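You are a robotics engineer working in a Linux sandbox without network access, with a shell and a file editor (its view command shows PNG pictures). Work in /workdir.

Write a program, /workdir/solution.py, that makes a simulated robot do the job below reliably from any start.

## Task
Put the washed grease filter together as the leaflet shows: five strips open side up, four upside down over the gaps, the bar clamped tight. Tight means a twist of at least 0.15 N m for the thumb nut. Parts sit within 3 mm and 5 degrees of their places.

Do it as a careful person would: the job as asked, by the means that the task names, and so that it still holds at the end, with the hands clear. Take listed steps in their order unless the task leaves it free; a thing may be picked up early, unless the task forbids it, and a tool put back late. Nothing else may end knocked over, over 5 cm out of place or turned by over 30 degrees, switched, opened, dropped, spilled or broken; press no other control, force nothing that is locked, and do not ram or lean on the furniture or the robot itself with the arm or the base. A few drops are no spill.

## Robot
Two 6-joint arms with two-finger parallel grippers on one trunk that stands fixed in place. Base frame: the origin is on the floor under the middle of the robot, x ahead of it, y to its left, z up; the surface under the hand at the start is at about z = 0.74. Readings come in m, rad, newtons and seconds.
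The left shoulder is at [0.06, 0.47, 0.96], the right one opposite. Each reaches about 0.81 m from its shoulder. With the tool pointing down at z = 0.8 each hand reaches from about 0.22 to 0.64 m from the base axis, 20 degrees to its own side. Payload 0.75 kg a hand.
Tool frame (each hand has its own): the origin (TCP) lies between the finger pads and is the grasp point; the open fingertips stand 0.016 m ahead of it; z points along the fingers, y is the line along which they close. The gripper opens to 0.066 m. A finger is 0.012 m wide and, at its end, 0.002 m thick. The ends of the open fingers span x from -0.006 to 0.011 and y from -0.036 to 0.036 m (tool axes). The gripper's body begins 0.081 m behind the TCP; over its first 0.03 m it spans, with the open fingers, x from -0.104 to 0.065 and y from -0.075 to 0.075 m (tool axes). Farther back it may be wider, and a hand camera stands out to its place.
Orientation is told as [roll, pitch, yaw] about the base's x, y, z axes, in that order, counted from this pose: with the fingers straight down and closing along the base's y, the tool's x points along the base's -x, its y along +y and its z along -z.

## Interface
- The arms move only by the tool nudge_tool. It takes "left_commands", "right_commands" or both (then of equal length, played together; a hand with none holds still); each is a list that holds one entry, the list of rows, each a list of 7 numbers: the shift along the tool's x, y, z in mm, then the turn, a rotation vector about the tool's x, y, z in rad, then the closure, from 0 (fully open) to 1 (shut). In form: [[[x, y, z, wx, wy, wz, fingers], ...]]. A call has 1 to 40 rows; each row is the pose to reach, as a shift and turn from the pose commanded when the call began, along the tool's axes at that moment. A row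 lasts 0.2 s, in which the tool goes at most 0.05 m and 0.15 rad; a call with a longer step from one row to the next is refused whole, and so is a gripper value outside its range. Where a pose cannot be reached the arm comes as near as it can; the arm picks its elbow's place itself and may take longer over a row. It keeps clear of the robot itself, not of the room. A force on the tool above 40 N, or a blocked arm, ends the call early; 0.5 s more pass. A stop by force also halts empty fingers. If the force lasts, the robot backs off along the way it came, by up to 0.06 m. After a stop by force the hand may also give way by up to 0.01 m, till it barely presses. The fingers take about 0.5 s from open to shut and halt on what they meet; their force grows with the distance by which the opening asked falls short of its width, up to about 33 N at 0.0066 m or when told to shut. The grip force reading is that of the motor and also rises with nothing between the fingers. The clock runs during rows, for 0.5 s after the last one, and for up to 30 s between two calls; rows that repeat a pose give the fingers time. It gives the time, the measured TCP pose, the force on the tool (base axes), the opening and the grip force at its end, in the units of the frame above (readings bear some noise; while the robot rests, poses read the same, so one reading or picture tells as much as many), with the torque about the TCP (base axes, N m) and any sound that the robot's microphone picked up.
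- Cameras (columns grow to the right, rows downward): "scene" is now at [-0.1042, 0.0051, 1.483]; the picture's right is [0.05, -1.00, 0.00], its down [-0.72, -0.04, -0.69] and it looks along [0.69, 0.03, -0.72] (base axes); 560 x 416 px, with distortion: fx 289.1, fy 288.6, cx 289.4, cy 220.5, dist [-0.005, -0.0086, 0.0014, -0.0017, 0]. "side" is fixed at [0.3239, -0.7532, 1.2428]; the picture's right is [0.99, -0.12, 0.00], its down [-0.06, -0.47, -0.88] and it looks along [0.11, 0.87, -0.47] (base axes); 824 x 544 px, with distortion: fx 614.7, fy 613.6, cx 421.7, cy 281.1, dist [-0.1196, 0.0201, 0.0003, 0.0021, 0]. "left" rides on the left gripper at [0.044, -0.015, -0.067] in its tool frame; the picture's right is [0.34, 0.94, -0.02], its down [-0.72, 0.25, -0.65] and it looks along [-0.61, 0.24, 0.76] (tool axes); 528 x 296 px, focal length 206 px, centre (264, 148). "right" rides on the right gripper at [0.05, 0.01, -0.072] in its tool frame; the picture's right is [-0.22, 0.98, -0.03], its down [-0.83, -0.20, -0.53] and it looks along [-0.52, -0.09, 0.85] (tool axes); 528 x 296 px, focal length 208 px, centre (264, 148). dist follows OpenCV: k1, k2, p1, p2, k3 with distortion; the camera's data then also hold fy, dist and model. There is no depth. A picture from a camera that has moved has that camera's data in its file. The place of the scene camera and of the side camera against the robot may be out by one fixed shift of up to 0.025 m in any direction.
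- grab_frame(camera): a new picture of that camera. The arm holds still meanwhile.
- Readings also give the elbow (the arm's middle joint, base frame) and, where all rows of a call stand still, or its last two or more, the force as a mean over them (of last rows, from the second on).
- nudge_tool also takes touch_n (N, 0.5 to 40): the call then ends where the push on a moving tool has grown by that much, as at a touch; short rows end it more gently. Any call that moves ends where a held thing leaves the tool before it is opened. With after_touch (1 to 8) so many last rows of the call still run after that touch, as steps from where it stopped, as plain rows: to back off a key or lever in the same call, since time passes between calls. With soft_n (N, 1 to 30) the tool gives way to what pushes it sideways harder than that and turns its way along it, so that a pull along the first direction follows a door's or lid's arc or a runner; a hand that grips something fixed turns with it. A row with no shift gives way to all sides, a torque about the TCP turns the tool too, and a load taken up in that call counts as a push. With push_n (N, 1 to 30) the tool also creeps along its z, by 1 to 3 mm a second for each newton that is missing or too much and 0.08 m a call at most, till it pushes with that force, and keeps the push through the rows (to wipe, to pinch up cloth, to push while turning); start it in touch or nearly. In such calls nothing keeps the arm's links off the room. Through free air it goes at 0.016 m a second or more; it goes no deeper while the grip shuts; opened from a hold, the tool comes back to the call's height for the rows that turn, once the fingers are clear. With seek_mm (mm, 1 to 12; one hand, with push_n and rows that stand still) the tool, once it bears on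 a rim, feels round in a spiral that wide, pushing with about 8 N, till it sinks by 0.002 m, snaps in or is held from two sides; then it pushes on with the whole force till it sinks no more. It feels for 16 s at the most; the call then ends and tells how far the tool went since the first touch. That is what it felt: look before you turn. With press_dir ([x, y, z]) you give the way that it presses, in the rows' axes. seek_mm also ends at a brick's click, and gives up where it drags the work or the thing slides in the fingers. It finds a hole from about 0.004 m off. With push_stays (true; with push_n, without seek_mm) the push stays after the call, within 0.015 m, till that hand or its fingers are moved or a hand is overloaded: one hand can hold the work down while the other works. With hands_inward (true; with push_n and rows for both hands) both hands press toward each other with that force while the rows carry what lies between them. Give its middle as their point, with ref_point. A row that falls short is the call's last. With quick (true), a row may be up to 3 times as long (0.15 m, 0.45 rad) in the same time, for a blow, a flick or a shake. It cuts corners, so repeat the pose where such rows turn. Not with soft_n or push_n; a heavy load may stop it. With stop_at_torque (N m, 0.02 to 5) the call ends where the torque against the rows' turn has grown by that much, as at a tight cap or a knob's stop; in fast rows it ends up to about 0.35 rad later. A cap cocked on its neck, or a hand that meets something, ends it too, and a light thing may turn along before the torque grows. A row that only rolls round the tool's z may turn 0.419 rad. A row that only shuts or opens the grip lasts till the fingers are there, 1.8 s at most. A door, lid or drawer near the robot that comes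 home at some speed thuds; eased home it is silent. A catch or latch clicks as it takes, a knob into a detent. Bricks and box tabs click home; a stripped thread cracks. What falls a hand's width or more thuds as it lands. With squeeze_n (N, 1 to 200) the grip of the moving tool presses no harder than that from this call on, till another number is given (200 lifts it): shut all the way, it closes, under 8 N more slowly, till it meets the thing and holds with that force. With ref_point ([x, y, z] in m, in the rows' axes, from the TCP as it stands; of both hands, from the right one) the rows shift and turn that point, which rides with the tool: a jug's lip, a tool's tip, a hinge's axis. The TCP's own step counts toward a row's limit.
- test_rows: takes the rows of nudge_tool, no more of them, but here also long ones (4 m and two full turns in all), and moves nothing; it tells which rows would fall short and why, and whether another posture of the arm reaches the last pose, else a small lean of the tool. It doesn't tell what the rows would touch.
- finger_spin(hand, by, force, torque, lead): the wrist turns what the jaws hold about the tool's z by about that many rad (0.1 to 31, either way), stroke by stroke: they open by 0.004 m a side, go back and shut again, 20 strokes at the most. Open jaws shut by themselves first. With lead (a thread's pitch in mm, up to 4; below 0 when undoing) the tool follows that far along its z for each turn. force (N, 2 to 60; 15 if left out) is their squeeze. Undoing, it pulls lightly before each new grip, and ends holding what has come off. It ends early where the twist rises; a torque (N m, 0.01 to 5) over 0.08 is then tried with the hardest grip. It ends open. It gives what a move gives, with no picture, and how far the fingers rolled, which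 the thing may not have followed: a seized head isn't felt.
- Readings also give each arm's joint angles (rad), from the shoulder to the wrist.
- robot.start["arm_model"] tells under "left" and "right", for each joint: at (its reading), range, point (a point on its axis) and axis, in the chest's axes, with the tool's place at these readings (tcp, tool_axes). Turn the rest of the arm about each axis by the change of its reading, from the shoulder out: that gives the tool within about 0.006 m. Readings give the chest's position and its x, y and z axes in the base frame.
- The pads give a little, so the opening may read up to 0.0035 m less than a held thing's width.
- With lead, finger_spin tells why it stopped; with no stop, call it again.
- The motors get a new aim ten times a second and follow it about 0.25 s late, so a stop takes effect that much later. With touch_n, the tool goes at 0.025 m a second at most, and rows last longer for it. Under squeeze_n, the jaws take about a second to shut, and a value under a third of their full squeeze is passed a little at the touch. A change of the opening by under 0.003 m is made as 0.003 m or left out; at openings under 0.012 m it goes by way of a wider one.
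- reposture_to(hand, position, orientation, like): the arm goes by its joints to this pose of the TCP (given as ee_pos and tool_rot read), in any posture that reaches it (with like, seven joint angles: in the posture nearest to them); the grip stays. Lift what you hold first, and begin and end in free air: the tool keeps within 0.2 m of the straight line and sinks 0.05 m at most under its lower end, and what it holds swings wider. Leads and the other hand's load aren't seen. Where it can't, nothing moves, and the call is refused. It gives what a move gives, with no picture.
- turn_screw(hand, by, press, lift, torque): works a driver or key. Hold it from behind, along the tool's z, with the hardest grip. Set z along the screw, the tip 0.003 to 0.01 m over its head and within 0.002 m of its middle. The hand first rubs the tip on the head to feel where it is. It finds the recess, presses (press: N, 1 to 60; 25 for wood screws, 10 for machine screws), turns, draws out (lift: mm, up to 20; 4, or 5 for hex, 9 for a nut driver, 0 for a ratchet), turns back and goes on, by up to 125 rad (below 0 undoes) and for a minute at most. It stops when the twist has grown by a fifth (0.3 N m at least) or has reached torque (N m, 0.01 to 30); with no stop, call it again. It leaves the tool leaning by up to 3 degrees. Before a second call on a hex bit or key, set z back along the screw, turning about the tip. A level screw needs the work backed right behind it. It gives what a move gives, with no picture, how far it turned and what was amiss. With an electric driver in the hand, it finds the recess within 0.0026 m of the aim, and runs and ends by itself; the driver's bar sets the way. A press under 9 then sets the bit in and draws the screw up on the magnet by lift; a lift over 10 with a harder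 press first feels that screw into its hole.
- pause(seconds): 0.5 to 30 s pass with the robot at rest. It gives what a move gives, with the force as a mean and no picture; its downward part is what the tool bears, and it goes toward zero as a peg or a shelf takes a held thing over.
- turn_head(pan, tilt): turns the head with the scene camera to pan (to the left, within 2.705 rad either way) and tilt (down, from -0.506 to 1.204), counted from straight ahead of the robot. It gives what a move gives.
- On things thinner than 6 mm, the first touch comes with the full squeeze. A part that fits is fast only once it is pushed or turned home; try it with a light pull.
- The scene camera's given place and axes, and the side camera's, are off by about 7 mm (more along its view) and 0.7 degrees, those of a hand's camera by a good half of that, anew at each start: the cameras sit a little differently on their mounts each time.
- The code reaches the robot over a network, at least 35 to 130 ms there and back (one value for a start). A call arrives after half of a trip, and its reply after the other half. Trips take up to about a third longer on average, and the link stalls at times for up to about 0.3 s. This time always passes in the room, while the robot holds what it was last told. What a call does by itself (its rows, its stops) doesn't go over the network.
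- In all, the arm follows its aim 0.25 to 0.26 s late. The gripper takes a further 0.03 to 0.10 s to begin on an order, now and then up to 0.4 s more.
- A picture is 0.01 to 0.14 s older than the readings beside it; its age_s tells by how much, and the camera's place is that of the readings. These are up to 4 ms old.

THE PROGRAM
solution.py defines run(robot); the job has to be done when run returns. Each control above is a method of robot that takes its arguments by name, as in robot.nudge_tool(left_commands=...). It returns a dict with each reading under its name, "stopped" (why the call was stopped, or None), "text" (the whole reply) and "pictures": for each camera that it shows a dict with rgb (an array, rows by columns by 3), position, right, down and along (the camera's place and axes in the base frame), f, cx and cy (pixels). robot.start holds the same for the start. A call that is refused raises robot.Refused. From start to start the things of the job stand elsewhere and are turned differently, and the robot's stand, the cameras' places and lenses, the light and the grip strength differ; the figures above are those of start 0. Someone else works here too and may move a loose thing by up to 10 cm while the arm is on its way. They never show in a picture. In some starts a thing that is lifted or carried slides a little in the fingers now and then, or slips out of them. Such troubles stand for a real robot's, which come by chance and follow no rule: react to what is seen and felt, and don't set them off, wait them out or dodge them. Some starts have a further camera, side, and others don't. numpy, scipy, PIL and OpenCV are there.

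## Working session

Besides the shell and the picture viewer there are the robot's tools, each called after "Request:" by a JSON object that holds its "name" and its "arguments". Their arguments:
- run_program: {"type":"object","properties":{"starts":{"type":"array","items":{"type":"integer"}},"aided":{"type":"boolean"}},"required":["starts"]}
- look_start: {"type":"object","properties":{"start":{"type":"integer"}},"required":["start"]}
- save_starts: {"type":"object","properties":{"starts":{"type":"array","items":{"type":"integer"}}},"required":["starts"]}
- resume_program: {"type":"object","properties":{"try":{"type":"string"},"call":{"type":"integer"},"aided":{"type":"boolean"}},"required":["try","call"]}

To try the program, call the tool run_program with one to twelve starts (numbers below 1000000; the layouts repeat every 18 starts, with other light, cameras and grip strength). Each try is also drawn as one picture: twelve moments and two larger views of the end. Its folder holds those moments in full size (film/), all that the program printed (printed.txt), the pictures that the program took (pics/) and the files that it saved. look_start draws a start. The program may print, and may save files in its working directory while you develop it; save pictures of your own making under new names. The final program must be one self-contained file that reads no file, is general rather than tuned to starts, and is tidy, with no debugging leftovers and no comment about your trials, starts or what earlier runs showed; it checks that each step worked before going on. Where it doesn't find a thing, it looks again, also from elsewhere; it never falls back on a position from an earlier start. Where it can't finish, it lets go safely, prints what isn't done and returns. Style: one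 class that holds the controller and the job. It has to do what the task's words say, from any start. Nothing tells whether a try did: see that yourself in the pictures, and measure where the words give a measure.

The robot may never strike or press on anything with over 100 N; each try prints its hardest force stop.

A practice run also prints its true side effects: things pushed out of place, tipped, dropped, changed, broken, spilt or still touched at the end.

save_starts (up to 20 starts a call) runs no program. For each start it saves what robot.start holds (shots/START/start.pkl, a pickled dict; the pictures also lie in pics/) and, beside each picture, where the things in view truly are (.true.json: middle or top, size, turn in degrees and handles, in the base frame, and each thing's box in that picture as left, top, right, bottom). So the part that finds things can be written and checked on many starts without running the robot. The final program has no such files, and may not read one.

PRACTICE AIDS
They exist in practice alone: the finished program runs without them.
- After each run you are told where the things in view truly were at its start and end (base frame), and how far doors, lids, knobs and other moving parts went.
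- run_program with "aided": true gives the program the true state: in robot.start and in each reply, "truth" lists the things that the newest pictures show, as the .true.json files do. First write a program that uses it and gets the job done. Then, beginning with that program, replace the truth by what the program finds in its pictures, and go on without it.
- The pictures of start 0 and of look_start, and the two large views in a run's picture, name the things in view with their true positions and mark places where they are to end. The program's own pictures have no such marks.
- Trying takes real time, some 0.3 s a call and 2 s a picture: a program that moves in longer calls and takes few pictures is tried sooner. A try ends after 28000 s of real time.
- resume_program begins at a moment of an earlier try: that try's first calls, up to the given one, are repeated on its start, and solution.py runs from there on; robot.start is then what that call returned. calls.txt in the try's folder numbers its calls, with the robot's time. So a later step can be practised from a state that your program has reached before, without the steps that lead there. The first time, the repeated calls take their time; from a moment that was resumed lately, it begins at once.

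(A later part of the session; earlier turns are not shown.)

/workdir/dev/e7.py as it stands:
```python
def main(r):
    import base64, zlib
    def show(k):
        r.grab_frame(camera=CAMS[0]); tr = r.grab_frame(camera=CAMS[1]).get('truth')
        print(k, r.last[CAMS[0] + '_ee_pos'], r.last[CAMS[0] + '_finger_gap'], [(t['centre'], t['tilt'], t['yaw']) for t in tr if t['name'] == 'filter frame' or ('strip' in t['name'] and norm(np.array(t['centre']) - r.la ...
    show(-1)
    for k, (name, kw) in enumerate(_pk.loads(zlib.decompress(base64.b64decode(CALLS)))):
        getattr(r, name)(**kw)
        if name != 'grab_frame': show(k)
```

```bash
cd /workdir && ls && ls dev src && wc -l src/*.py && cat dev/final.sh dev/mk.sh dev/mkreplay.sh
```

```text
cases
dev
pics
runs
shots
solution.py
src
start0
v
dev:
an1.py
base0.py
cal0.pkl
cal1.pkl
cal10.pkl
cal13.pkl
cal2.pkl
cal3.pkl
ctx.sh
data.py
e1.py
e2.py
e3.py
e4.py
e5.py
e6.py
e7.py
e8.py
ed.py
f1.py
f2.py
f3.py
final.sh
fv.pkl
fv2.pkl
g1.py
g2.py
harness.py
k1.py
kin.py
lib.py
lint.py
mk.sh
mkcases.py
mkreplay.sh
mont.py
sol_026.py
sum.sh
t1.py
t10.py
t11.py
t12.py
t13.py
t14.py
t15.py
t16.py
t17.py
t18.py
t19.py
t2.py
t20.py
t21.py
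t22.py
t23.py
t24.py
t25.py
t26.py
t27.py
t28.py
t29.py
t3.py
t30.py
t31.py
t32.py
t4.py
t5.py
t6.py
t7.py
t8.py
t9.py
vis0.py

src:
a_geometry.py
b_vision.py
c_job.py
d_motion.py
e_find.py
f_plan.py
g_handle.py
h_nuts.py
   507 src/a_geometry.py
   402 src/b_vision.py
   147 src/c_job.py
   176 src/d_motion.py
   317 src/e_find.py
   244 src/f_plan.py
   267 src/g_handle.py
   128 src/h_nuts.py
  2188 total
#!/bin/bash
cd /workdir
{ for f in src/*.py; do grep -v '#D$' $f; done; printf '\n\ndef run(robot):\n    FilterAssembly(robot).run()\n'; } > solution.py
python3 -m py_compile solution.py && rm -rf __pycache__; wc -l solution.py
#!/bin/bash
# mk.sh experiment.py [run call]
cat /workdir/src/*.py /workdir/dev/harness.py "$1" > /workdir/solution.py
if [ -n "$2" ]; then python3 -c "
import base64,zlib
print('STATE =',base64.b64encode(zlib.compress(open('/workdir/runs/$2/state$3.pkl','rb').read()))); print('BASE = $3')" >> /workdir/solution.py; fi
python3 -m py_compile /workdir/solution.py && rm -rf /workdir/__pycache__
python3 -m pyflakes /workdir/solution.py 2>/dev/null | grep -v STATE | head
#!/bin/bash
# mkreplay.sh run first last hand : repeats calls first+1..last with pictures
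cd /workdir; bash dev/mk.sh dev/e7.py; cd dev; python3 - >> ../solution.py <<P
from lib import *
import base64,zlib
L,P=load('$1')
print('CALLS =',base64.b64encode(zlib.compress(pickle.dumps([(o['call'],o['kw']) for o in L[$2+1:$3+1]]))))
print('CAMS =',('$4',OTHER['$4']))
P
```

```bash
cd /workdir && cat src/a_geometry.py src/c_job.py src/d_motion.py
```

```text
"""Puts a baffle grease filter together: nine strips, the clamp bar and two thumb nuts.

All parts are found by fitting edge models to pictures. The filter's frame and the robot's
own fingers serve as the targets on which the arms and the hand cameras are calibrated.
Poses are 4 x 4 matrices in the base frame, lengths are metres unless said otherwise.
"""
import functools
import itertools
from types import SimpleNamespace as Record

import cv2
import numpy as np
from scipy.optimize import least_squares, linear_sum_assignment
from scipy.spatial.transform import Rotation

HANDS = {"left": 1, "right": -1}
OTHER = {"left": "right", "right": "left"}
JOINTS = [0, 1, 3, 4, 5, 6]
DOWN = np.diag([-1.0, 1.0, -1.0, 1.0])
WRIST = 0.2
REACH = 0.58
FULL_REACH = 0.598
JOINT_MARGINS = np.array([0.12, 0.03, 0.12, 0.12, 0.12, 0.12])
DECK = Record(front=0.178, top=0.88, side=0.66, slope=0.55)
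OPEN = 0.066
TIP = np.array([0.0036, 0.0, 0.016])

# Twists on a nut in N m: the job asks for 0.15, and the rest allows for the readings' error.
TWIST = Record(felt=0.08, enough=0.19, aim=0.24)
# The tries at putting a part in: how far it slips lengthwise, and how wide it is wiggled.
INSERTIONS = ((0.0027, 0.0), (0.0037, 0.001), (0.0017, 0.0015), (0.0047, 0.002), (0.0027, 0.003))
MAX_SETBACKS = 16

# The filter's proportions. Its size is measured, as a factor on these.
PITCH = 0.05
FRAME = Record(x=0.1461, y=0.0912, top=0.0281, inner_x=0.11685, inner_y=0.08645, ledge_y=0.06915,
               ledge=0.00235, block_y=0.07585, block_top=0.0259, stud_x=0.1315, stud_r=0.0026,
               stud_top=0.048, lower=0.0034, upper=0.0117, bar=0.03, thread=0.0405, tight=0.0345)
STRIP = Record(x=0.0852, y=0.0154, z=0.0082, wall=0.0009, width=0.0319)
ROLLS = {"lower strip": 0.0, "tipped strip": np.pi / 2, "upper strip": np.pi}
BAR = Record(x=0.1455, y=0.0115, top=0.003, grip_x=0.036, grip_y=0.0066, grip_top=0.0262,
             hole_r=0.004)
NUT = Record(r=0.0131, hub=0.0046, top=0.017, hole_r=0.0032, lead=0.001, step=0.25, press=0.005)
BOARD = Record(x=0.407, y=0.1535, z=0.0117)

# Camera stations for the left hand; the right one's are their mirror images.
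# On the frame: the aim's shift along it, the eye's offset from the aim, the hand's yaw.
CALIBRATION_VIEWS = ((0.03, -0.12, 0.05, 0.32, 0.0), (0.06, -0.02, 0.1, 0.24, 0.5),
                     (0.02, -0.18, 0.02, 0.2, -0.2), (0.05, -0.08, 0.2, 0.24, -1.2),
                     (0.05, -0.02, 0.06, 0.24, -1.7), (0.04, -0.08, 0.04, 0.27, 1.5),
                     (0.04, -0.02, 0.06, 0.28, 2.6), (0.02, -0.08, 0.0, 0.25, 3.2),
                     (0.04, -0.1, 0.14, 0.26, 0.3))
# On a stud: the eye's offset from it and the hand's yaw.
STUD_VIEWS = ((-0.17, 0.06, 0.15, -0.3), (0.0, 0.17, 0.19, -1.3))
# Over the table: the aim's x and y, how far ahead of it the eye is, the hand's yaw.
SURVEY_VIEWS = ((0.25, 0.1, 0.03, 0.0), (0.42, 0.08, -0.06, 0.0), (0.57, 0.08, -0.14, 0.0),
                (0.25, 0.3, 0.02, -1.4), (0.42, 0.22, 0.0, -1.4), (0.55, 0.32, -0.04, -1.4),
                (0.42, 0.42, 0.0, -1.4), (0.24, 0.42, 0.02, 0.0), (0.38, 0.34, -0.03, 0.0),
                (0.58, 0.44, -0.08, 0.0), (0.23, 0.57, 0.1, 0.0), (0.45, 0.57, -0.04, 0.0),
                (0.66, 0.28, -0.12, 0.0))
# Where the hands pass a strip between them: x, y and the height over the board.
MEETING = (0.39, 0.0, 0.11)
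WORK_AREA = ((0.1, 0.8), (-0.65, 0.75))

# What the planner counts for things, in units of about one awkward grasp.
COST = Record(pinch=1.0, slant=2.5, mishap=1.5, easy=2.2, relay=2.5, slide=2.5, out_of_reach=8.0)


# ---------------------------------------------------------------- poses

def rigid(rotation, position):
    matrix = np.eye(4)
    matrix[:3, :3], matrix[:3, 3] = rotation, position
    return matrix


def shift(x=0.0, y=0.0, z=0.0):
    return rigid(np.eye(3), (x, y, z))


def turn(x=0.0, y=0.0, z=0.0):
    return rigid(cv2.Rodrigues(np.array([x, y, z], float))[0], 0.0)


def inverse(pose):
    return rigid(pose[:3, :3].T, -pose[:3, :3].T @ pose[:3, 3])


def from_vector(vector):
    return shift(*vector[:3]) @ turn(*vector[3:])


def to_vector(pose):
    return np.r_[pose[:3, 3], Rotation.from_matrix(pose[:3, :3]).as_rotvec()]


def apply(pose, points):
    return np.asarray(points) @ pose[:3, :3].T + pose[:3, 3]


def adjoint(pose):
    """Carries small shifts and turns from the axes of pose into the axes it is given in."""
    rotation = pose[:3, :3]
    return np.block([[rotation, np.cross(pose[:3, 3], rotation.T).T], [np.zeros((3, 3)), rotation]])


def between(start, end, share):
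    return start @ from_vector(share * to_vector(inverse(start) @ end))


def line(start, end, step=0.008):
    count = int(norm((end - start)[:3, 3]) / step) + 1
    return [between(start, end, (k + 1) / count) for k in range(count)]


def heading(pose):
    return np.arctan2(pose[1, 0], pose[0, 0])


def level_at(pose, height):
    return shift(*pose[:2, 3], height) @ turn(z=heading(pose))


def norm(vectors):
    return np.linalg.norm(vectors, axis=-1)


def unit(vectors):
    return vectors / (norm(vectors)[..., None] + 1e-12)


def spread(across, up, lean, swing, pose=None):
    """The root of a pose's covariance in its own axes, told about its z or else the vertical."""
    root = np.diag([across, across, up, lean, lean, swing])
    return root if pose is None else adjoint(rigid(pose[:3, :3].T, 0.0)) @ root


# ---------------------------------------------------------------- kinematics

def chain_of(start, hand):
    model, chest = start["arm_model"][hand], np.array(start["chest position"])
    axes = Rotation.from_matrix(np.array(model["tool_axes"]).T).as_matrix()
    return Record(at=np.array(model["at"])[JOINTS], limits=np.array(model["range"])[JOINTS],
                  points=np.array(model["point"])[JOINTS] + chest,
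                  axes=unit(np.array(model["axis"])[JOINTS]),
                  tool=rigid(axes, np.array(model["tcp"]) + chest))


def forward(chain, angles, with_jacobian=False):
    pose, axes, points = np.eye(4), [], []
    for axis, point, angle in zip(chain.axes, chain.points, angles - chain.at):
        axes.append(pose[:3, :3] @ axis)
        points.append(apply(pose, point))
        rotation = cv2.Rodrigues(axis * angle)[0]
        pose = pose @ rigid(rotation, point - rotation @ point)
    pose = pose @ chain.tool
    if not with_jacobian:
        return pose
    return pose, np.c_[np.cross(axes, pose[:3, 3] - points), axes].T


def backward(chain, pose, angles):
    """The joint angles near the given ones that bring the tool to pose."""
    for _ in range(40):
        reached, jacobian = forward(chain, angles, True)
        error = np.r_[(pose - reached)[:3, 3], to_vector(pose @ inverse(reached))[3:]]
        if np.abs(error).max() < 1e-6:
            break
        step = np.linalg.solve(jacobian.T @ jacobian + 1e-6 * np.eye(6), jacobian.T @ error)
        angles = angles + step / max(1.0, np.abs(step).max() / 0.5)
    return angles


def parking_pose(hand):
    return shift(0.26, 0.55 * HANDS[hand], 1.05) @ DOWN


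def wrist_of(pose):
    return pose[:3, 3] - WRIST * pose[:3, 2]


def backed_off(pose, distance):
    """A tool pose moved upward, but not along the line on which the fingers close."""
    return shift(*distance * unit((0, 0, 1) - pose[2, 1] * pose[:3, 1])) @ pose


def stretch(chain, pose):
    return norm(wrist_of(pose) - chain.points[1])


def in_range(chain, angles, margin):
    return ((angles > chain.limits[:, 0] + margin) & (angles < chain.limits[:, 1] - margin)).all()


def body_clearance(points):
    """How far the nearest of some points is ahead of the robot's deck and shoulders."""
    x, y, z = np.moveaxis(points, -1, 0)
    return np.min(x - DECK.front + DECK.slope * (z - DECK.top).clip(min=0), axis=-1,
                  initial=1.0, where=np.abs(y) < DECK.side)


def give(chain, angles):
    """How far each joint hangs off its aim, and how far friction lets it trail, in rad."""
    load = 0.042 * max(norm((wrist_of(forward(chain, angles)) - chain.points[1])[:2]) - 0.2, 0.07)
    return (np.array([0.0, 0.005 + load, 0.011, 0.0, 0.001, 0.0]),
            np.array([0.004, load, 0.009, 0.003, 0.002, 0.006]))


def posture(chain, pose, reach, margin):
    """Joint angles for pose with the elbow up and the wrist bent down, or None."""
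    if not 0.15 < stretch(chain, pose) < reach:
        return None
    way = wrist_of(pose) - chain.points[1]
    angles = np.array([np.arctan2(way[1], way[0]) * chain.axes[0, 2], 0.3, 1.4, 0.0, 1.4, 0.0])
    reached, jacobian = forward(chain, angles, True)
    angles[5] = to_vector(pose @ inverse(reached))[3:] @ jacobian[3:, 5]
    angles = backward(chain, pose, angles)
    angles[5] = (angles[5] + np.pi) % (2 * np.pi) - np.pi
    exact = np.abs(forward(chain, angles) - pose).max() < 1e-4
    usual = abs(angles[3]) < 1.4 and angles[4] > 0.3
    return angles if exact and usual and in_range(chain, angles, margin) else None


# ---------------------------------------------------------------- shapes

def box(x, y, z):
    return np.sort(np.array([x, y, z], float).T, axis=0)


def corners(solid):
    return np.array(list(itertools.product(*solid.T)))


def box_edges(solid):
    return [(a, b) for a, b in itertools.combinations(corners(solid), 2) if (a != b).sum() == 1]


def ring(x, z, radius, count):
    angles = np.linspace(0, 2 * np.pi, count + 1)
    radius = 2 * radius / (1 + np.cos(np.pi / count))
    points = np.c_[x + radius * np.cos(angles), radius * np.sin(angles), np.full(count + 1, z)]
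    return list(zip(points, points[1:]))


def shape_of(edges, solids, size=1.0, rods=(), dark=()):
    """Edges, the boxes that hide them, upright rods (x, radius, foot, top) and black spots."""
    edges = size * np.array(edges, float)
    blocks = [*solids, *(box((x - r, x + r), (-r, r), heights) for x, r, *heights in rods)]
    return Record(edges=edges, solids=size * np.reshape(solids, (-1, 2, 3)),
                  rods=size * np.reshape(rods, (-1, 4)), dark=size * np.reshape(dark, (-1, 3)),
                  blocks=size * np.array(blocks),
                  bounds=np.array([edges.min((0, 1)) * (1, 1, 0), edges.max((0, 1))]))


def frame_shape(size):
    f, edges, solids, rods = FRAME, [], [], []
    outline = [(-0.00805, f.ledge), (-0.00805, 0.0211), (-0.00585, f.block_top),
               (0.00585, f.block_top), (0.00805, 0.0211), (0.00805, f.ledge)]
    for side in (-1, 1):
        x, y, inner_x, inner_y = side * np.array([f.x, f.y, f.inner_x, f.inner_y])
        solids += [box((inner_x, x), (-y, y), (0, f.top)), box((-x, x), (inner_y, y), (0, f.top)),
                   box((-x, x), (side * f.ledge_y, y), (0, f.ledge))]
        for b, z in ((f.inner_y, f.top), (f.ledge_y, 0)):
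            edges.append(((inner_x, -b, z), (inner_x, b, z)))
        for b, z in ((inner_y, f.top), (inner_y, f.ledge), (side * f.ledge_y, f.ledge)):
            edges.append(((-inner_x, b, z), (inner_x, b, z)))
        for a in (-inner_x, inner_x):
            edges += [((a, inner_y, f.ledge), (a, inner_y, f.top)),
                      ((a, inner_y, f.ledge), (a, side * f.ledge_y, f.ledge))]
        for middle in (np.arange(4) - 1.5) * PITCH:
            face = np.array([(middle + a, side * f.block_y, z) for a, z in outline])
            back = np.array([(middle + a, inner_y, z) for a, z in outline])
            edges += [(ends[k - 1], ends[k]) for ends in (face, back) for k in range(6)]
            edges += [(face[k], back[k]) for k in (0, 2, 3, 5)]
            solids += [box((middle - a, middle + a), (side * f.block_y, y), (0, z))
                       for a, z in outline[3:5]]
        rods.append((side * f.stud_x, f.stud_r, f.top, f.stud_top))
        edges += ring(side * f.stud_x, f.stud_top, f.stud_r, 6)
    edges += box_edges(box((-f.x, f.x), (-f.y, f.y), (0, f.top)))
    return shape_of(edges, solids, size, rods)


def strip_shape(size, roll, top_only=False):
    """A channel along x, rolled from open side up."""
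    x, y, z, wall = STRIP.x, STRIP.y, STRIP.z, STRIP.wall
    edges, solids = [], [box((-x, x), (-y, y), (-z, wall - z))]
    for side in (-1, 1):
        solids.append(box((-x, x), (side * y, side * (y - wall)), (-z, z)))
        edges += [((-x, side * b, c), (x, side * b, c))
                  for b, c in ((y, z), (y, -z), (y - wall, wall - z))]
        for b, c in ((y, -z),) if roll else ((y, -z), (y - wall, wall - z)):
            end = [(side * x, *corner) for corner in ((-b, z), (-b, c), (b, c), (b, z))]
            edges += zip(end, end[1:])
    edges, solids = apply(turn(x=roll), edges), np.sort(apply(turn(x=roll), solids), axis=1)
    foot = (0, 0, edges[..., 2].min())
    edges, solids = edges - foot, solids - foot
    shape = shape_of(edges[edges[..., 2].min(1) > 0.002] if top_only else edges, solids, size)
    if roll:
        shape.blocks = shape.bounds[None]
    return shape


def bar_shape(size):
    """A flat plate along x with two holes and a black grip."""
    solids = [box((-BAR.x, BAR.x), (-BAR.y, BAR.y), (0, BAR.top)),
              box((-BAR.grip_x, BAR.grip_x), (-BAR.grip_y, BAR.grip_y), (BAR.top, BAR.grip_top))]
    edges = [(a, b) for solid in solids for a, b in box_edges(solid) if a[2] > 0]
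    for side in (-1, 1):
        edges += ring(side * FRAME.stud_x, BAR.top, BAR.hole_r, 8)
    return shape_of(edges, solids, size, dark=[(x, 0, 0.02) for x in (-0.025, 0, 0.025)])


def nut_shape(size):
    """A knurled disc that stands on a narrow hub."""
    edges = ring(0, NUT.hub, NUT.r, 20) + ring(0, NUT.top, NUT.r, 20)
    edges += ring(0, NUT.top, NUT.hole_r, 8)
    dark = [(x, y, 0.011) for x in (-0.005, 0.005) for y in (-0.005, 0.005)]
    return shape_of(edges, [], size, [(0, NUT.r, NUT.hub, NUT.top)], dark)


def board_shape(x, y):
    """The board, together with the table under it."""
    solid = box((-x, x), (-y, y), (-0.2, 0))
    return shape_of(box_edges(solid), [solid])


def finger_hulls(gap):
    """Convex pieces that wrap the fingers, in the tool's axes."""
    wedge = [(x, y, 16) for x in (-1.5, 8.5) for y in (0, 2.3)]
    wedge += [(x, y, -46) for x in (-24, 21.5) for y in (5, 29)]
    profile = ((16, -24), (27, -40), (29, -46), (27, -54), (24, -64), (-30, -64), (-26, -46))
    heel = [(x, y, z) for y in (4, 29) for x, z in profile]
    return [(np.array(piece) / 1000 + (0, gap / 2, 0)) * (1, side, 1)
            for piece in (wedge, heel) for side in (-1, 1)]


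def body_hulls():
    """Boxes that wrap the rest of a hand: slide, wrist, bracket and camera."""
    return [corners(box(*sides)) / 1000 for sides in (
        ((-28, 28), (-77, 77), (-105, -62)), ((-40, 32), (-35, 35), (-230, -100)),
        ((-106, -25), (-28, 28), (-135, -81)), ((25, 72), (-32, 32), (-96, -62)))]


def finger_outline(gap):
    """Points on the fingers' silhouette and its directions, with the finger to one same side."""
    points, directions = [], []
    for side in (-1, 1):
        path = np.array([(-21.1, 5.5, -39.9), (-1.2, 0, 16), (8.4, 0, 16), (8.4, 2.2, 16),
< truncated lines 349-554 >
...mount
        view.at = len(getattr(self.robot, 'log', ())) - 1  #D
        view.tools = {hand: view.tool, OTHER[hand]: self.tool(OTHER[hand])}
        blank_out(view, [apply(view.tool, hull) for hull in finger_hulls(self.gap(hand))])
        blank_out(view, [apply(self.tool(OTHER[hand]), hull)
                         for hull in finger_hulls(self.gap(OTHER[hand])) + body_hulls()])
        return view

    def look_with_both(self):
        return [self.look(hand) for hand in HANDS]

    # ------------------------------------------------------------ calibration

    def calibrate_fingers(self, hand):
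        arm, view = self.arms[hand], self.look(hand)
        view.pose, view.free[:] = arm.told_mount, 1
        fit = fit_fingers(view, self.gap(hand))
        if fit.score < 0.55:
            raise Setback(f"the {hand} camera doesn't show its fingers clearly")
        arm.mount = arm.fingers = inverse(fit.pose) @ arm.told_mount

    def spot_frame(self, view, level, sizes):
        """The best fit of the frame anywhere in one view, and its size."""
        plan = plan_view([view], ((0.15, 0.8), (-0.45, 0.55)), level + FRAME.top, 0.003)
        fits = [(search([view], frame_shape(size), shift(z=level) @ pose,
                        spread(0.01, 0.008, 0.01, 0.03), draws=500), size)
                for size in sizes for pose in rectangles(plan, size * FRAME.x, size * FRAME.y, 8)]
        return max(fits, key=lambda entry: entry[0].score * (entry[0].count > 90))

    def adjust(self, views, guess):
        """Fits joint offsets, camera mounts and the frame to its sightings; gives each view the
        spread within which it should show the frame."""
        per_arm = np.r_[0.02, 0.02, 0.02, 0.05, 0.04, 0.05, [0.0005] * 3, [0.005] * 3]
        scales = np.r_[per_arm, per_arm, 0.02, 0.02, 0.015, 0.02, 0.03]

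        def assume(values):
            values = values * scales
            for arm, own in zip(self.arms.values(), values[:24].reshape(2, 12)):
                arm.offsets = own[:6]
                arm.mount = shift(*TIP) @ from_vector(own[6:]) @ shift(*-TIP) @ arm.fingers
            self.frame.pose = guess.pose @ shift(*values[24:27]) @ turn(z=values[27])
            self.size = guess.size + values[28]
            for view in views:
                arm = self.arms[view.hand]
                view.pose = forward(arm.chain, view.angles + arm.offsets) @ arm.mount
            poses = np.array([inverse(view.pose) @ self.frame.pose for view in views])
            poses[:, :3, 3] /= self.size
            return poses

        def misfits(values):
            rows = [values]
            for view, pose in zip(views, assume(values)):
                if view.sighting:
                    miss = view.sighting.weight @ to_vector(inverse(view.sighting.pose) @ pose)
                    view.misfit = norm(miss)
                    rows.append(miss * np.sqrt(np.log1p(miss @ miss / 16) * 16 / (miss @ miss)))
            return np.concatenate(rows)

        result = least_squares(misfits, guess.values, ftol=1e-3, max_nfev=12)
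        guess.values = result.x
        root = np.linalg.cholesky(np.linalg.inv(result.jac.T @ result.jac))
        varied = np.array([assume(result.x + 0.1 * column) for column in root.T])
        for k, (view, pose) in enumerate(zip(views, assume(result.x))):
            moves = 10 * np.array([to_vector(inverse(pose) @ other) for other in varied[:, k]]).T
            moves = np.c_[moves, 1.5 * self.play(view, self.frame.pose)]
            view.root = np.linalg.cholesky(moves @ moves.T)
        self.frame.shape = frame_shape(self.size)

    def play(self, view, pose):
        """How far what calibration leaves over may shift a pose seen in this view."""
        wrist = view.pose @ inverse(self.arms[view.hand].mount) @ shift(z=-WRIST)
        return adjoint(inverse(pose) @ wrist) @ spread(0.0004, 0.0004, 0.002, 0.003)

    def sight_frame(self, view, draws):
        fit = search([view], self.frame.shape, self.frame.pose, view.root, draws=draws)
        view.sighting, view.score = None, fit.score * (fit.count > 100)
        if view.score > 0.6:
            play = self.play(view, fit.pose)
            covariance = np.linalg.inv(fit.information + np.eye(6)) + play @ play.T
            pose = inverse(view.pose) @ fit.pose
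            pose[:3, 3] /= self.size
            view.sighting = Record(pose=pose, weight=np.linalg.inv(np.linalg.cholesky(covariance)))

    def calibrate(self, views):
        guess = Record(pose=self.frame.pose, size=self.size, values=np.zeros(29))
        for view in views:
            view.sighting = None
        for trusted, draws in ((1, 5000), (4, 2000), (None, 600), (None, 100)):
            self.adjust(views, guess)
            for view in views:
                self.sight_frame(view, draws)
            if draws == 5000: DEBUG(np.array([view.score for view in views]))  #D
            for hand in HANDS if trusted else ():
                own = sorted((view for view in views if view.hand == hand), key=lambda v: -v.score)
                for view in own[trusted:]:
                    view.sighting = None
        self.adjust(views, guess)
        for hand in HANDS:
            if sum(view.hand == hand and view.misfit < 6 for view in views if view.sighting) < 6:
                raise Setback(f"the {hand} camera's sightings of the frame don't agree")
        DEBUG('misfit', np.array([v.misfit if v.sighting else -1 for v in views]).round(1), 'size', self.size)  #D

    # ------------------------------------------------------------ moving

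    def send(self, hand, aims, may_stop=False, **options):
        """Commands these poses, one a row, and tells whether the arm went through them all."""
        arm = self.arms[hand]
        for first in range(0, len(aims), 20):
            rows = [[*(to_vector(inverse(arm.command) @ aim) * np.repeat([1000, 1], 3)).tolist(),
                     arm.closure] for aim in aims[first:first + 20]]
            self.reading = self.robot.nudge_tool(**{f"{hand}_commands": [rows]}, **options)
            arm.command = aims[first + len(rows) - 1]
            trouble = self.reading["stopped"] or next(
                (why for name, why in self.reading.items() if "out of reach" in name), None)
            if 'sound' in self.reading['text'] or 'heard' in self.reading['text']: DEBUG('   SOUND', [l for l in self.reading['text'].split('\n') if 'sound' in l or 'heard' in l])  #D
            if trouble:
                arm.command = self.read_pose(hand)
                if may_stop:
                    return False
                raise Setback(f"the {hand} arm stopped short: {trouble}")
        return True

    def withdraw(self, hand):
        """Backs off upward, and learns the commanded pose anew after a call that ended early."""
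        arm = self.arms[hand]
        pose = backed_off(arm.command, np.clip(1.0 - arm.command[2, 3], 0, 0.05))
        self.send(hand, line(arm.command, pose), may_stop=True)
        self.reposture(hand, self.within_reach(hand, self.read_pose(hand), REACH))

    def within_reach(self, hand, pose, reach):
        way = self.arms[hand].chain.points[1] - wrist_of(pose)
        return shift(*unit(way) * max(norm(way) - reach, 0)) @ pose

    def reposture(self, hand, pose):
        """Goes by the joints, after which the commanded pose is known for certain."""
        orientation = Rotation.from_matrix((pose @ DOWN)[:3, :3]).as_euler("xyz")
        self.reading = self.robot.reposture_to(hand=hand, position=pose[:3, 3].tolist(),
                                               orientation=orientation.tolist(),
                                               like=list(self.reading[f"{hand}_joint angles"]))
        self.arms[hand].command, self.arms[hand].bias = pose, np.zeros(6)

    def set_gap(self, hand, gap, may_stop=False):
        arm = self.arms[hand]
        arm.closure = float(max(1 - gap / OPEN, 0))
        self.send(hand, [arm.command] * 2, may_stop)

    def aims(self, hand, way, leads):
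        """The poses to command for these true joint angles, each reached from a given side."""
        arm = self.arms[hand]
        aims = [arm.command]
        for angles, arm.lead in zip(way, leads):
            sag, trail = give(arm.chain, angles)
            start = aims[-1]
            angles = angles - arm.offsets - arm.bias - sag + arm.lead * trail
            aim = forward(arm.chain, np.clip(angles, *(arm.chain.limits + (0.01, -0.01)).T))
            move = to_vector(inverse(start) @ aim)
            count = int(max(norm(move[:3]) / 0.035, norm(move[3:]) / 0.14)) + 1
            aims += [between(start, aim, (k + 1) / count) for k in range(count)]
        return aims[1:]

    def follow(self, hand, poses, **options):
        """Leads the tool through true poses, making up for the joints' sag and friction."""
        arm = self.arms[hand]
        way, leads = [self.angles(hand) + arm.offsets], [arm.lead]
        for pose in poses:
            angles = backward(arm.chain, self.within_reach(hand, pose, FULL_REACH), way[-1])
            leads.append(np.clip(leads[-1] + (angles - way[-1]) / 0.001, -1, 1))
            way.append(angles)
        return self.send(hand, self.aims(hand, way[1:], leads[1:]), **options)

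    def settle(self, hand, pose, within, points=(TIP,), tries=5):
        """Brings points of the tool to their places, within so much along the fingers' gap, across
        it and up. Every joint comes in from the side that a way down goes on from, so that
        friction acts alike each time."""
        arm, pose = self.arms[hand], self.within_reach(hand, pose, FULL_REACH)
        angles = backward(arm.chain, pose, self.angles(hand))
        lead = np.where(backward(arm.chain, shift(z=-0.01) @ pose, angles) - angles > -0.001, 1, -1)
        back = angles - lead * (0.003, 0.006, 0.005, 0.005, 0.005, 0.005)
        for attempt in range(tries):
            self.send(hand, self.aims(hand, [back, back, angles], [-lead, -lead, lead]))
            miss = apply(self.tool(hand), points) - apply(pose, points)
            if norm(miss @ level_at(pose, 0)[:3, :3] / within).max() < 1 + attempt / tries:
                break
            excess = self.angles(hand) + arm.offsets - angles
            arm.bias = np.clip(arm.bias + excess / min(attempt + 1.4, 3), -0.02, 0.02)
        DEBUG('   settle', attempt + 1, (miss * 1000).ravel().round(1))  #D

    def posture(self, hand, pose, reach=REACH):
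        arm = self.arms[hand]
        angles = posture(arm.chain, pose, reach, JOINT_MARGINS)
        if angles is None or not in_range(arm.chain, angles - arm.offsets, JOINT_MARGINS):
            return None
        as_read = forward(arm.chain, angles - arm.offsets)
        room = body_clearance(placed([pose, as_read], hand_points(OPEN))).min()
        return angles if room > 0 else None

    def load_points(self, hand):
        """Points on a hand and on what it holds, in the tool's axes."""
        arm, points = self.arms[hand], hand_points(self.gap(hand))
        if arm.part is None:
            return points
        return np.r_[points, apply(arm.hold, corners(arm.part.shape.bounds))]

    def travel(self, hand, goal):
        """Goes up, across and down to a pose, and keeps what the hand holds level on the way."""
        arm, start, points = self.arms[hand], self.tool(hand), self.load_points(hand)
        angles = posture(arm.chain, goal, FULL_REACH + 0.004, -0.01)
        if angles is None:
            raise Setback(f"the {hand} arm can't reach where it should go")
        change = angles - self.angles(hand)
        whole = goal @ inverse(start)
        swing = np.arctan2(whole[1, 0] - whole[0, 1], whole[0, 0] + whole[1, 1])
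        swing += 2 * np.pi * np.rint((HANDS[hand] * (change[5] - change[0]) - swing) / (2 * np.pi))
        lean = to_vector(turn(z=-swing) @ whole)[3:]
        floor = max(apply(part.pose, corners(part.shape.bounds))[:, 2].max()
                    for part in self.things(arm.part)) + (0.012 if self.seats else 0.05)
        steps = max(norm((goal - start)[:3, 3]) / 0.028, np.hypot(swing, norm(lean)) / 0.12)
        way = []
        for share in np.linspace(0, 1, int(steps) + 2):
            pose = turn(z=share * swing) @ turn(*share * lean) @ start
            pose[:3, 3] = start[:3, 3] + share * (goal - start)[:3, 3]
            pose[2, 3] += max(floor - apply(pose, points)[:, 2].min(), 0)
            pose[2, 3] += max(-self.leaflet_clearance(apply(pose, points)), 0)
            pose[0, 3] += max(0.01 - body_clearance(apply(pose, points)), 0)
            way.append(pose)
        if norm((goal - start)[:2, 3]) < 0.015 and abs(swing) < 0.2:
            way = [start]
        self.follow(hand, line(start, way[0]) + way + line(way[-1], goal))

    def vantage(self, hand, target, offset, yaw):
        """A tool pose from which the camera sees target, from about that offset."""
        arm = self.arms[hand]
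        upright = turn(z=yaw) @ DOWN
        sight = (upright @ arm.mount)[:3, :3] @ unit(np.array([0, -0.35, 0.94]))
        eye = np.array(target) + offset
        for _ in range(14):
            axis = np.cross(sight, unit(target - eye))
            pose = turn(*unit(axis) * np.arcsin(norm(axis))) @ upright
            pose[:3, 3] = eye - (pose @ arm.mount)[:3, 3]
            way = (wrist_of(pose) - arm.chain.points[1]) * (1, 1, 0)
            if norm(way) > 0.15 and way[0] > 0.09 and self.posture(hand, pose) is not None:
                return pose
            eye += 0.02 * unit(np.array([0.35, 0.3 * HANDS[hand], eye[2]]) - eye)
        return None

    def tour(self, hand, stations):
        """Takes a picture from each (target, offset, yaw) that the arm can get to."""
        poses = [pose for pose in (self.vantage(hand, *station) for station in stations)
                 if pose is not None]
        views = []
        while poses:
            here = inverse(self.tool(hand))
            poses.sort(key=lambda pose: -norm(to_vector(here @ pose) * (4, 4, 4, 1, 1, 1)))
            self.travel(hand, poses.pop())
            views.append(self.look(hand))
        return views

    def park(self, hand):
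        pose = parking_pose(hand)
        if norm((self.tool(hand) - pose)[:3, 3]) > 0.05:
            self.travel(hand, pose)

    def park_both(self):
        for hand in HANDS:
            self.park(hand)

    def watch(self, hand, target, *clear_of):
        """Puts a hand where its camera sees target, away from where the other is and will be."""
        side, other = HANDS[hand], OTHER[hand]
        away = max([0.29] + [0.28 + side * (pose[1, 3] - target[1]) for pose in clear_of])
        pose = self.vantage(hand, target, (-0.06, side * away, 0.26), -side * 1.3)
        if pose is None:
            self.park(hand)
        elif norm((self.tool(hand) - pose)[:3, 3]) > 0.03:
            if side * (pose - self.tool(other))[1, 3] < 0.18:
                self.park(other)
            self.travel(hand, pose)
```

```bash
cd /workdir && sed -n 340,510p src/a_geometry.py; sed -n 1,52p src/c_job.py
```

```text
        ((-28, 28), (-77, 77), (-105, -62)), ((-40, 32), (-35, 35), (-230, -100)),
        ((-106, -25), (-28, 28), (-135, -81)), ((25, 72), (-32, 32), (-96, -62)))]


def finger_outline(gap):
    """Points on the fingers' silhouette and its directions, with the finger to one same side."""
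    points, directions = [], []
    for side in (-1, 1):
        path = np.array([(-21.1, 5.5, -39.9), (-1.2, 0, 16), (8.4, 0, 16), (8.4, 2.2, 16),
                         (14.7, 15.5, -14.9)])
        path = (path / 1000 + (0, gap / 2, 0)) * (1, side, 1)
        for a, b, count in zip(path, path[1:], (30, 8, 0, 24)):
            points += [a + (b - a) * t for t in np.linspace(0.12, 0.9, count)]
            directions += [side * unit(a - b)] * count
    return np.array(points), np.array(directions)


def lattice(solid, spacing):
    counts = np.int32((solid[1] - solid[0]) / spacing) + 2
    return np.stack(np.meshgrid(*map(np.linspace, *solid, counts), indexing="ij"), -1).reshape(-1, 3)


@functools.cache
def hand_points(gap):
    """Points on a hand's surface, the fingertips' first."""
    points = [(TIP[0] + x, side * (gap / 2 + y), TIP[2] - back)
              for back in (0, 0.003, 0.006, 0.009, 0.012, 0.016, 0.02, 0.026, 0.034, 0.045, 0.06)
              for x in (-0.0048 - 0.36 * back, 0, 0.0048 + 0.21 * back)
              for y in (0, 0.0022 + 0.43 * back) for side in (-1, 1)]
    return np.concatenate([points, *(lattice(hull[[0, -1]], 0.04) for hull in body_hulls())])


def distances(points, pose, solids):
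    """How far points are from the nearest of some boxes; below nought inside."""
    local = np.moveaxis(apply(inverse(pose), points), -1, 0)
    outside = ([np.abs(x - (a + b) / 2) - (b - a) / 2 for x, a, b in zip(local, *solid)]
               for solid in solids)
    return np.min([np.max(sides, axis=0) for sides in outside], axis=0)


def placed(poses, points):
    """The points as each of many poses places them."""
    poses = np.asarray(poses)
    return points @ poses[..., :3, :3].swapaxes(-1, -2) + poses[..., None, :3, 3]


def footprint(shape, spacing=0.016):
    return lattice(shape.bounds * (1, 1, 0), spacing)[::2]


def outline(thing):
    return apply(thing.pose, footprint(thing.shape))


def middle(thing):
    return apply(thing.pose, thing.shape.bounds.mean(0))


def ground_gap(points, thing):
    """The least distance, seen from above, of each row of points from a thing."""
    column = thing.shape.bounds + [[0, 0, -1], [0, 0, 1]]
    return distances(points, level_at(thing.pose, 0.75), [column]).min(-1)


def walls_cross(strip, other):
    """Whether two strips cut through each other, even with one of them moved up or aside a little."""
    walls = np.concatenate([lattice(solid, (0.02, 0.0007, 0.0007)) for solid in strip.shape.solids])
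    nudges = [shift(*(aside * strip.pose[:3, 1] * (1, 1, 0) + (0, 0, 0.0025)))
              for aside in np.linspace(-0.003, 0.003, 5)]
    return (distances(placed(nudges @ strip.pose, walls), other.pose, other.shape.solids)
            < 0).any(1).all()


def grasps_at(places, depths, headings, width, slants=(), spare=0.0075):
    """Tool poses in a part's axes, with the fingertips some depth under a place. Where the hand
    comes in at a sideways slant, the part squares up to the fingers as they close."""
    attitudes = [(lean, 0) for lean in (0, -0.16, 0.16, -0.32, 0.32, -0.48, 0.48, -0.68, 0.68)]
    attitudes += [(0, roll) for slant in slants for roll in (-slant, slant)]
    grasps = []
    for (x, y, top, cost), depth, angle in itertools.product(places, depths, headings):
        place = shift(x, y, top - depth) @ turn(z=angle)
        for lean, roll in attitudes:
            if depth - abs(roll) * width / 2 < 0.003:
                continue
            tool = turn(y=lean) @ DOWN @ shift(*-TIP)
            grasps.append(Record(
                pose=place @ tool, approach=place @ turn(x=roll) @ tool, lean=lean, depth=depth,
                width=width, opening=width + spare,
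                cost=cost + 7 * lean ** 2 + 1.2 * (depth < depths[0]) + COST.slant * bool(roll)))
    return grasps


def widened(grasp, more):
    return Record(**{**vars(grasp), "opening": grasp.opening + more})


def kinds_of(size):
    """For each kind of part its shape, its grasps and the turns that leave it as it is."""
    half, full = (0, np.pi), np.arange(16) * np.pi / 8

    def along_strip(y, cost, top=2 * STRIP.z):
        return [(size * x, size * y, size * top, cost + 900 * x * x)
                for x in np.arange(-3, 4) * 0.015]

    across = grasps_at(along_strip(0, 0), (0.011, 0.007), half, size * STRIP.width, (0.2, 0.42))
    by_wall = grasps_at(along_strip(-STRIP.y, COST.pinch) + along_strip(STRIP.y, COST.pinch),
                        (0.011, 0.007), half, 0.0013, (0.35,), 0.0112)
    on_edge = grasps_at(along_strip(0, 0, 2 * STRIP.y), (0.014, 0.0055), half,
                        size * 2 * STRIP.z, (0.3,), 0.01)
    by_grip = grasps_at([(size * x, 0, size * BAR.grip_top, 3000 * x * x)
                         for x in np.arange(-2, 3) * 0.01],
                        (0.016, 0.01), half, size * 2 * BAR.grip_y, (0.3,), 0.01)
    by_rim = grasps_at([(0, 0, size * NUT.top, 0)], (0.01, 0.006), full, size * 2 * NUT.r,
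                       spare=0.011)
    by_end = grasps_at([(size * side * FRAME.stud_x, size * y, size * FRAME.top, 200 * y * y)
                        for side in (-1, 1) for y in (-0.07, -0.05, -0.03, 0.03, 0.05, 0.07)],
                       (0.0062,), (-np.pi / 2, np.pi / 2), size * (FRAME.x - FRAME.inner_x))
    return {name: Record(name=name, shape=shape, grasps=grasps, turns=[turn(z=a) for a in turns],
                         whole=strip_shape(size, ROLLS[name]) if name in ROLLS else shape,
                         costs=np.array([grasp.cost for grasp in grasps]),
                         wrists=np.array([wrist_of(grasp.pose) for grasp in grasps]),
                         hands=np.array([apply(g.approach, hand_points(g.opening))
                                         for g in grasps]))
            for name, shape, grasps, turns in (
                ("lower strip", strip_shape(size, 0), across + by_wall, half),
                ("upper strip", strip_shape(size, np.pi, top_only=True), across, half),
                ("tipped strip", strip_shape(size, np.pi / 2), on_edge, (0,)),
                ("bar", bar_shape(size), by_grip, half),
                ("nut", nut_shape(size), by_rim, full),
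                ("frame", frame_shape(size), by_end, (0,)))}


def open_side(kind, pose):
    return (pose @ turn(x=ROLLS[kind.name]))[:3, 2]


def keeps_to(kind, pose, end):
    """For each grasp of a part, how far the fingers and the hand stay out along x, or against it."""
    tools = [pose @ grasp.pose for grasp in kind.grasps]
    return (end * placed(tools, np.array([(0, 0, 0), (0, 0, -0.1)]))[..., 0]).min(1)


def way_in(depth, tilt, slip, wiggle):
    """A part's poses on its way into a seat, in the seat's axes. A strip is tilted one way or the
    other: it dips one end in and slips that up to the wall, so that the other end goes clear."""
    marks = np.cumsum([0, 3, 13 if wiggle else 3, 3, 2])
    courses = ((-slip - 0.002, -slip - 0.002, slip, slip, 0),
               (0.01, 0, -0.001, -0.01, -0.01) if tilt else (0.005, 0, -0.003, -0.007, -0.008),
               (0.07, 0.07, 0.07, 0.05, 0.05), wiggle * np.array([0, 0.4, 1, 0, 0]))
    way = []
    for k in range(marks[-1] + 1):
        x, z, pitch, radius = (np.interp(k, marks, course) for course in courses)
        way.append(shift(tilt * x if tilt else radius * np.cos(k), radius * np.sin(k), depth + z)
                   @ turn(y=tilt * pitch))
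    return np.array(way + [shift(z=-0.002)])


def seats_of(size):
    """The parts' places in the frame in the leaflet's order, and how deep each goes in."""
    rows = (("lower strip", np.arange(-2, 3) * PITCH, FRAME.lower, FRAME.top),
            ("upper strip", np.arange(-1.5, 2) * PITCH, FRAME.upper, FRAME.top),
            ("bar", [0], FRAME.bar, FRAME.stud_top),
            ("nut", [-FRAME.stud_x, FRAME.stud_x], FRAME.thread, FRAME.stud_top))
    return [Record(name=name, depth=size * (mouth - z), part=None, turned=0.0, twist=0.0,
                   pose=shift(size * x, 0, size * z) @ turn(z=np.pi / 2 * ("strip" in name)))
            for name, places, z, mouth in rows for x in places]


class Setback(Exception):
    """A step did not work out; the job looks again and goes on from what it finds."""


class FilterAssembly:
    def __init__(self, robot):
        self.robot, self.reading = robot, robot.start
        self.arms = {}
        for hand in HANDS:
            read_pose = self.read_pose(hand)
            mount = inverse(read_pose) @ view_of(robot.start["pictures"][hand]).pose
            self.arms[hand] = Record(
                chain=chain_of(robot.start, hand), offsets=np.zeros(6),
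                told_mount=mount, mount=mount, fingers=None,
                command=read_pose, closure=0.0, bias=np.zeros(6), lead=np.zeros(6),
                part=None, grasp=None, hold=None, refuge=None)
        self.size = self.level = self.frame = self.board = self.kinds = None
        self.parts, self.seats, self.phantoms, self.mishaps = [], [], [], []

    # ------------------------------------------------------------ readings

    def read_pose(self, hand):
        rotation = Rotation.from_euler("xyz", self.reading[f"{hand}_tool_rot"]).as_matrix()
        return rigid(rotation, self.reading[f"{hand}_ee_pos"]) @ DOWN

    def angles(self, hand, pose=None):
        near = np.array(self.reading[f"{hand}_joint angles"])[JOINTS]
        return backward(self.arms[hand].chain, self.read_pose(hand) if pose is None else pose, near)

    def tool(self, hand):
        """Where the tool truly is."""
        arm = self.arms[hand]
        return forward(arm.chain, self.angles(hand) + arm.offsets)

    def nearest_hand(self, pose):
        return "left" if pose[1, 3] > 0 else "right"

    def gap(self, hand):
        return self.reading[f"{hand}_finger_gap"]

    def look(self, hand):
        """A new picture of a hand's camera, with the hands blanked out."""
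        arm = self.arms[hand]
        view = view_of(self.robot.grab_frame(camera=hand)["pictures"][hand])
        view.hand, view.angles = hand, self.angles(hand, view.pose @ inverse(arm.told_mount))
        view.tool = forward(arm.chain, view.angles + arm.offsets)
        view.pose = view.tool @ arm.mount
        view.at = len(getattr(self.robot, 'log', ())) - 1  #D
        view.tools = {hand: view.tool, OTHER[hand]: self.tool(OTHER[hand])}
        blank_out(view, [apply(view.tool, hull) for hull in finger_hulls(self.gap(hand))])
        blank_out(view, [apply(self.tool(OTHER[hand]), hull)
                         for hull in finger_hulls(self.gap(OTHER[hand])) + body_hulls()])
```

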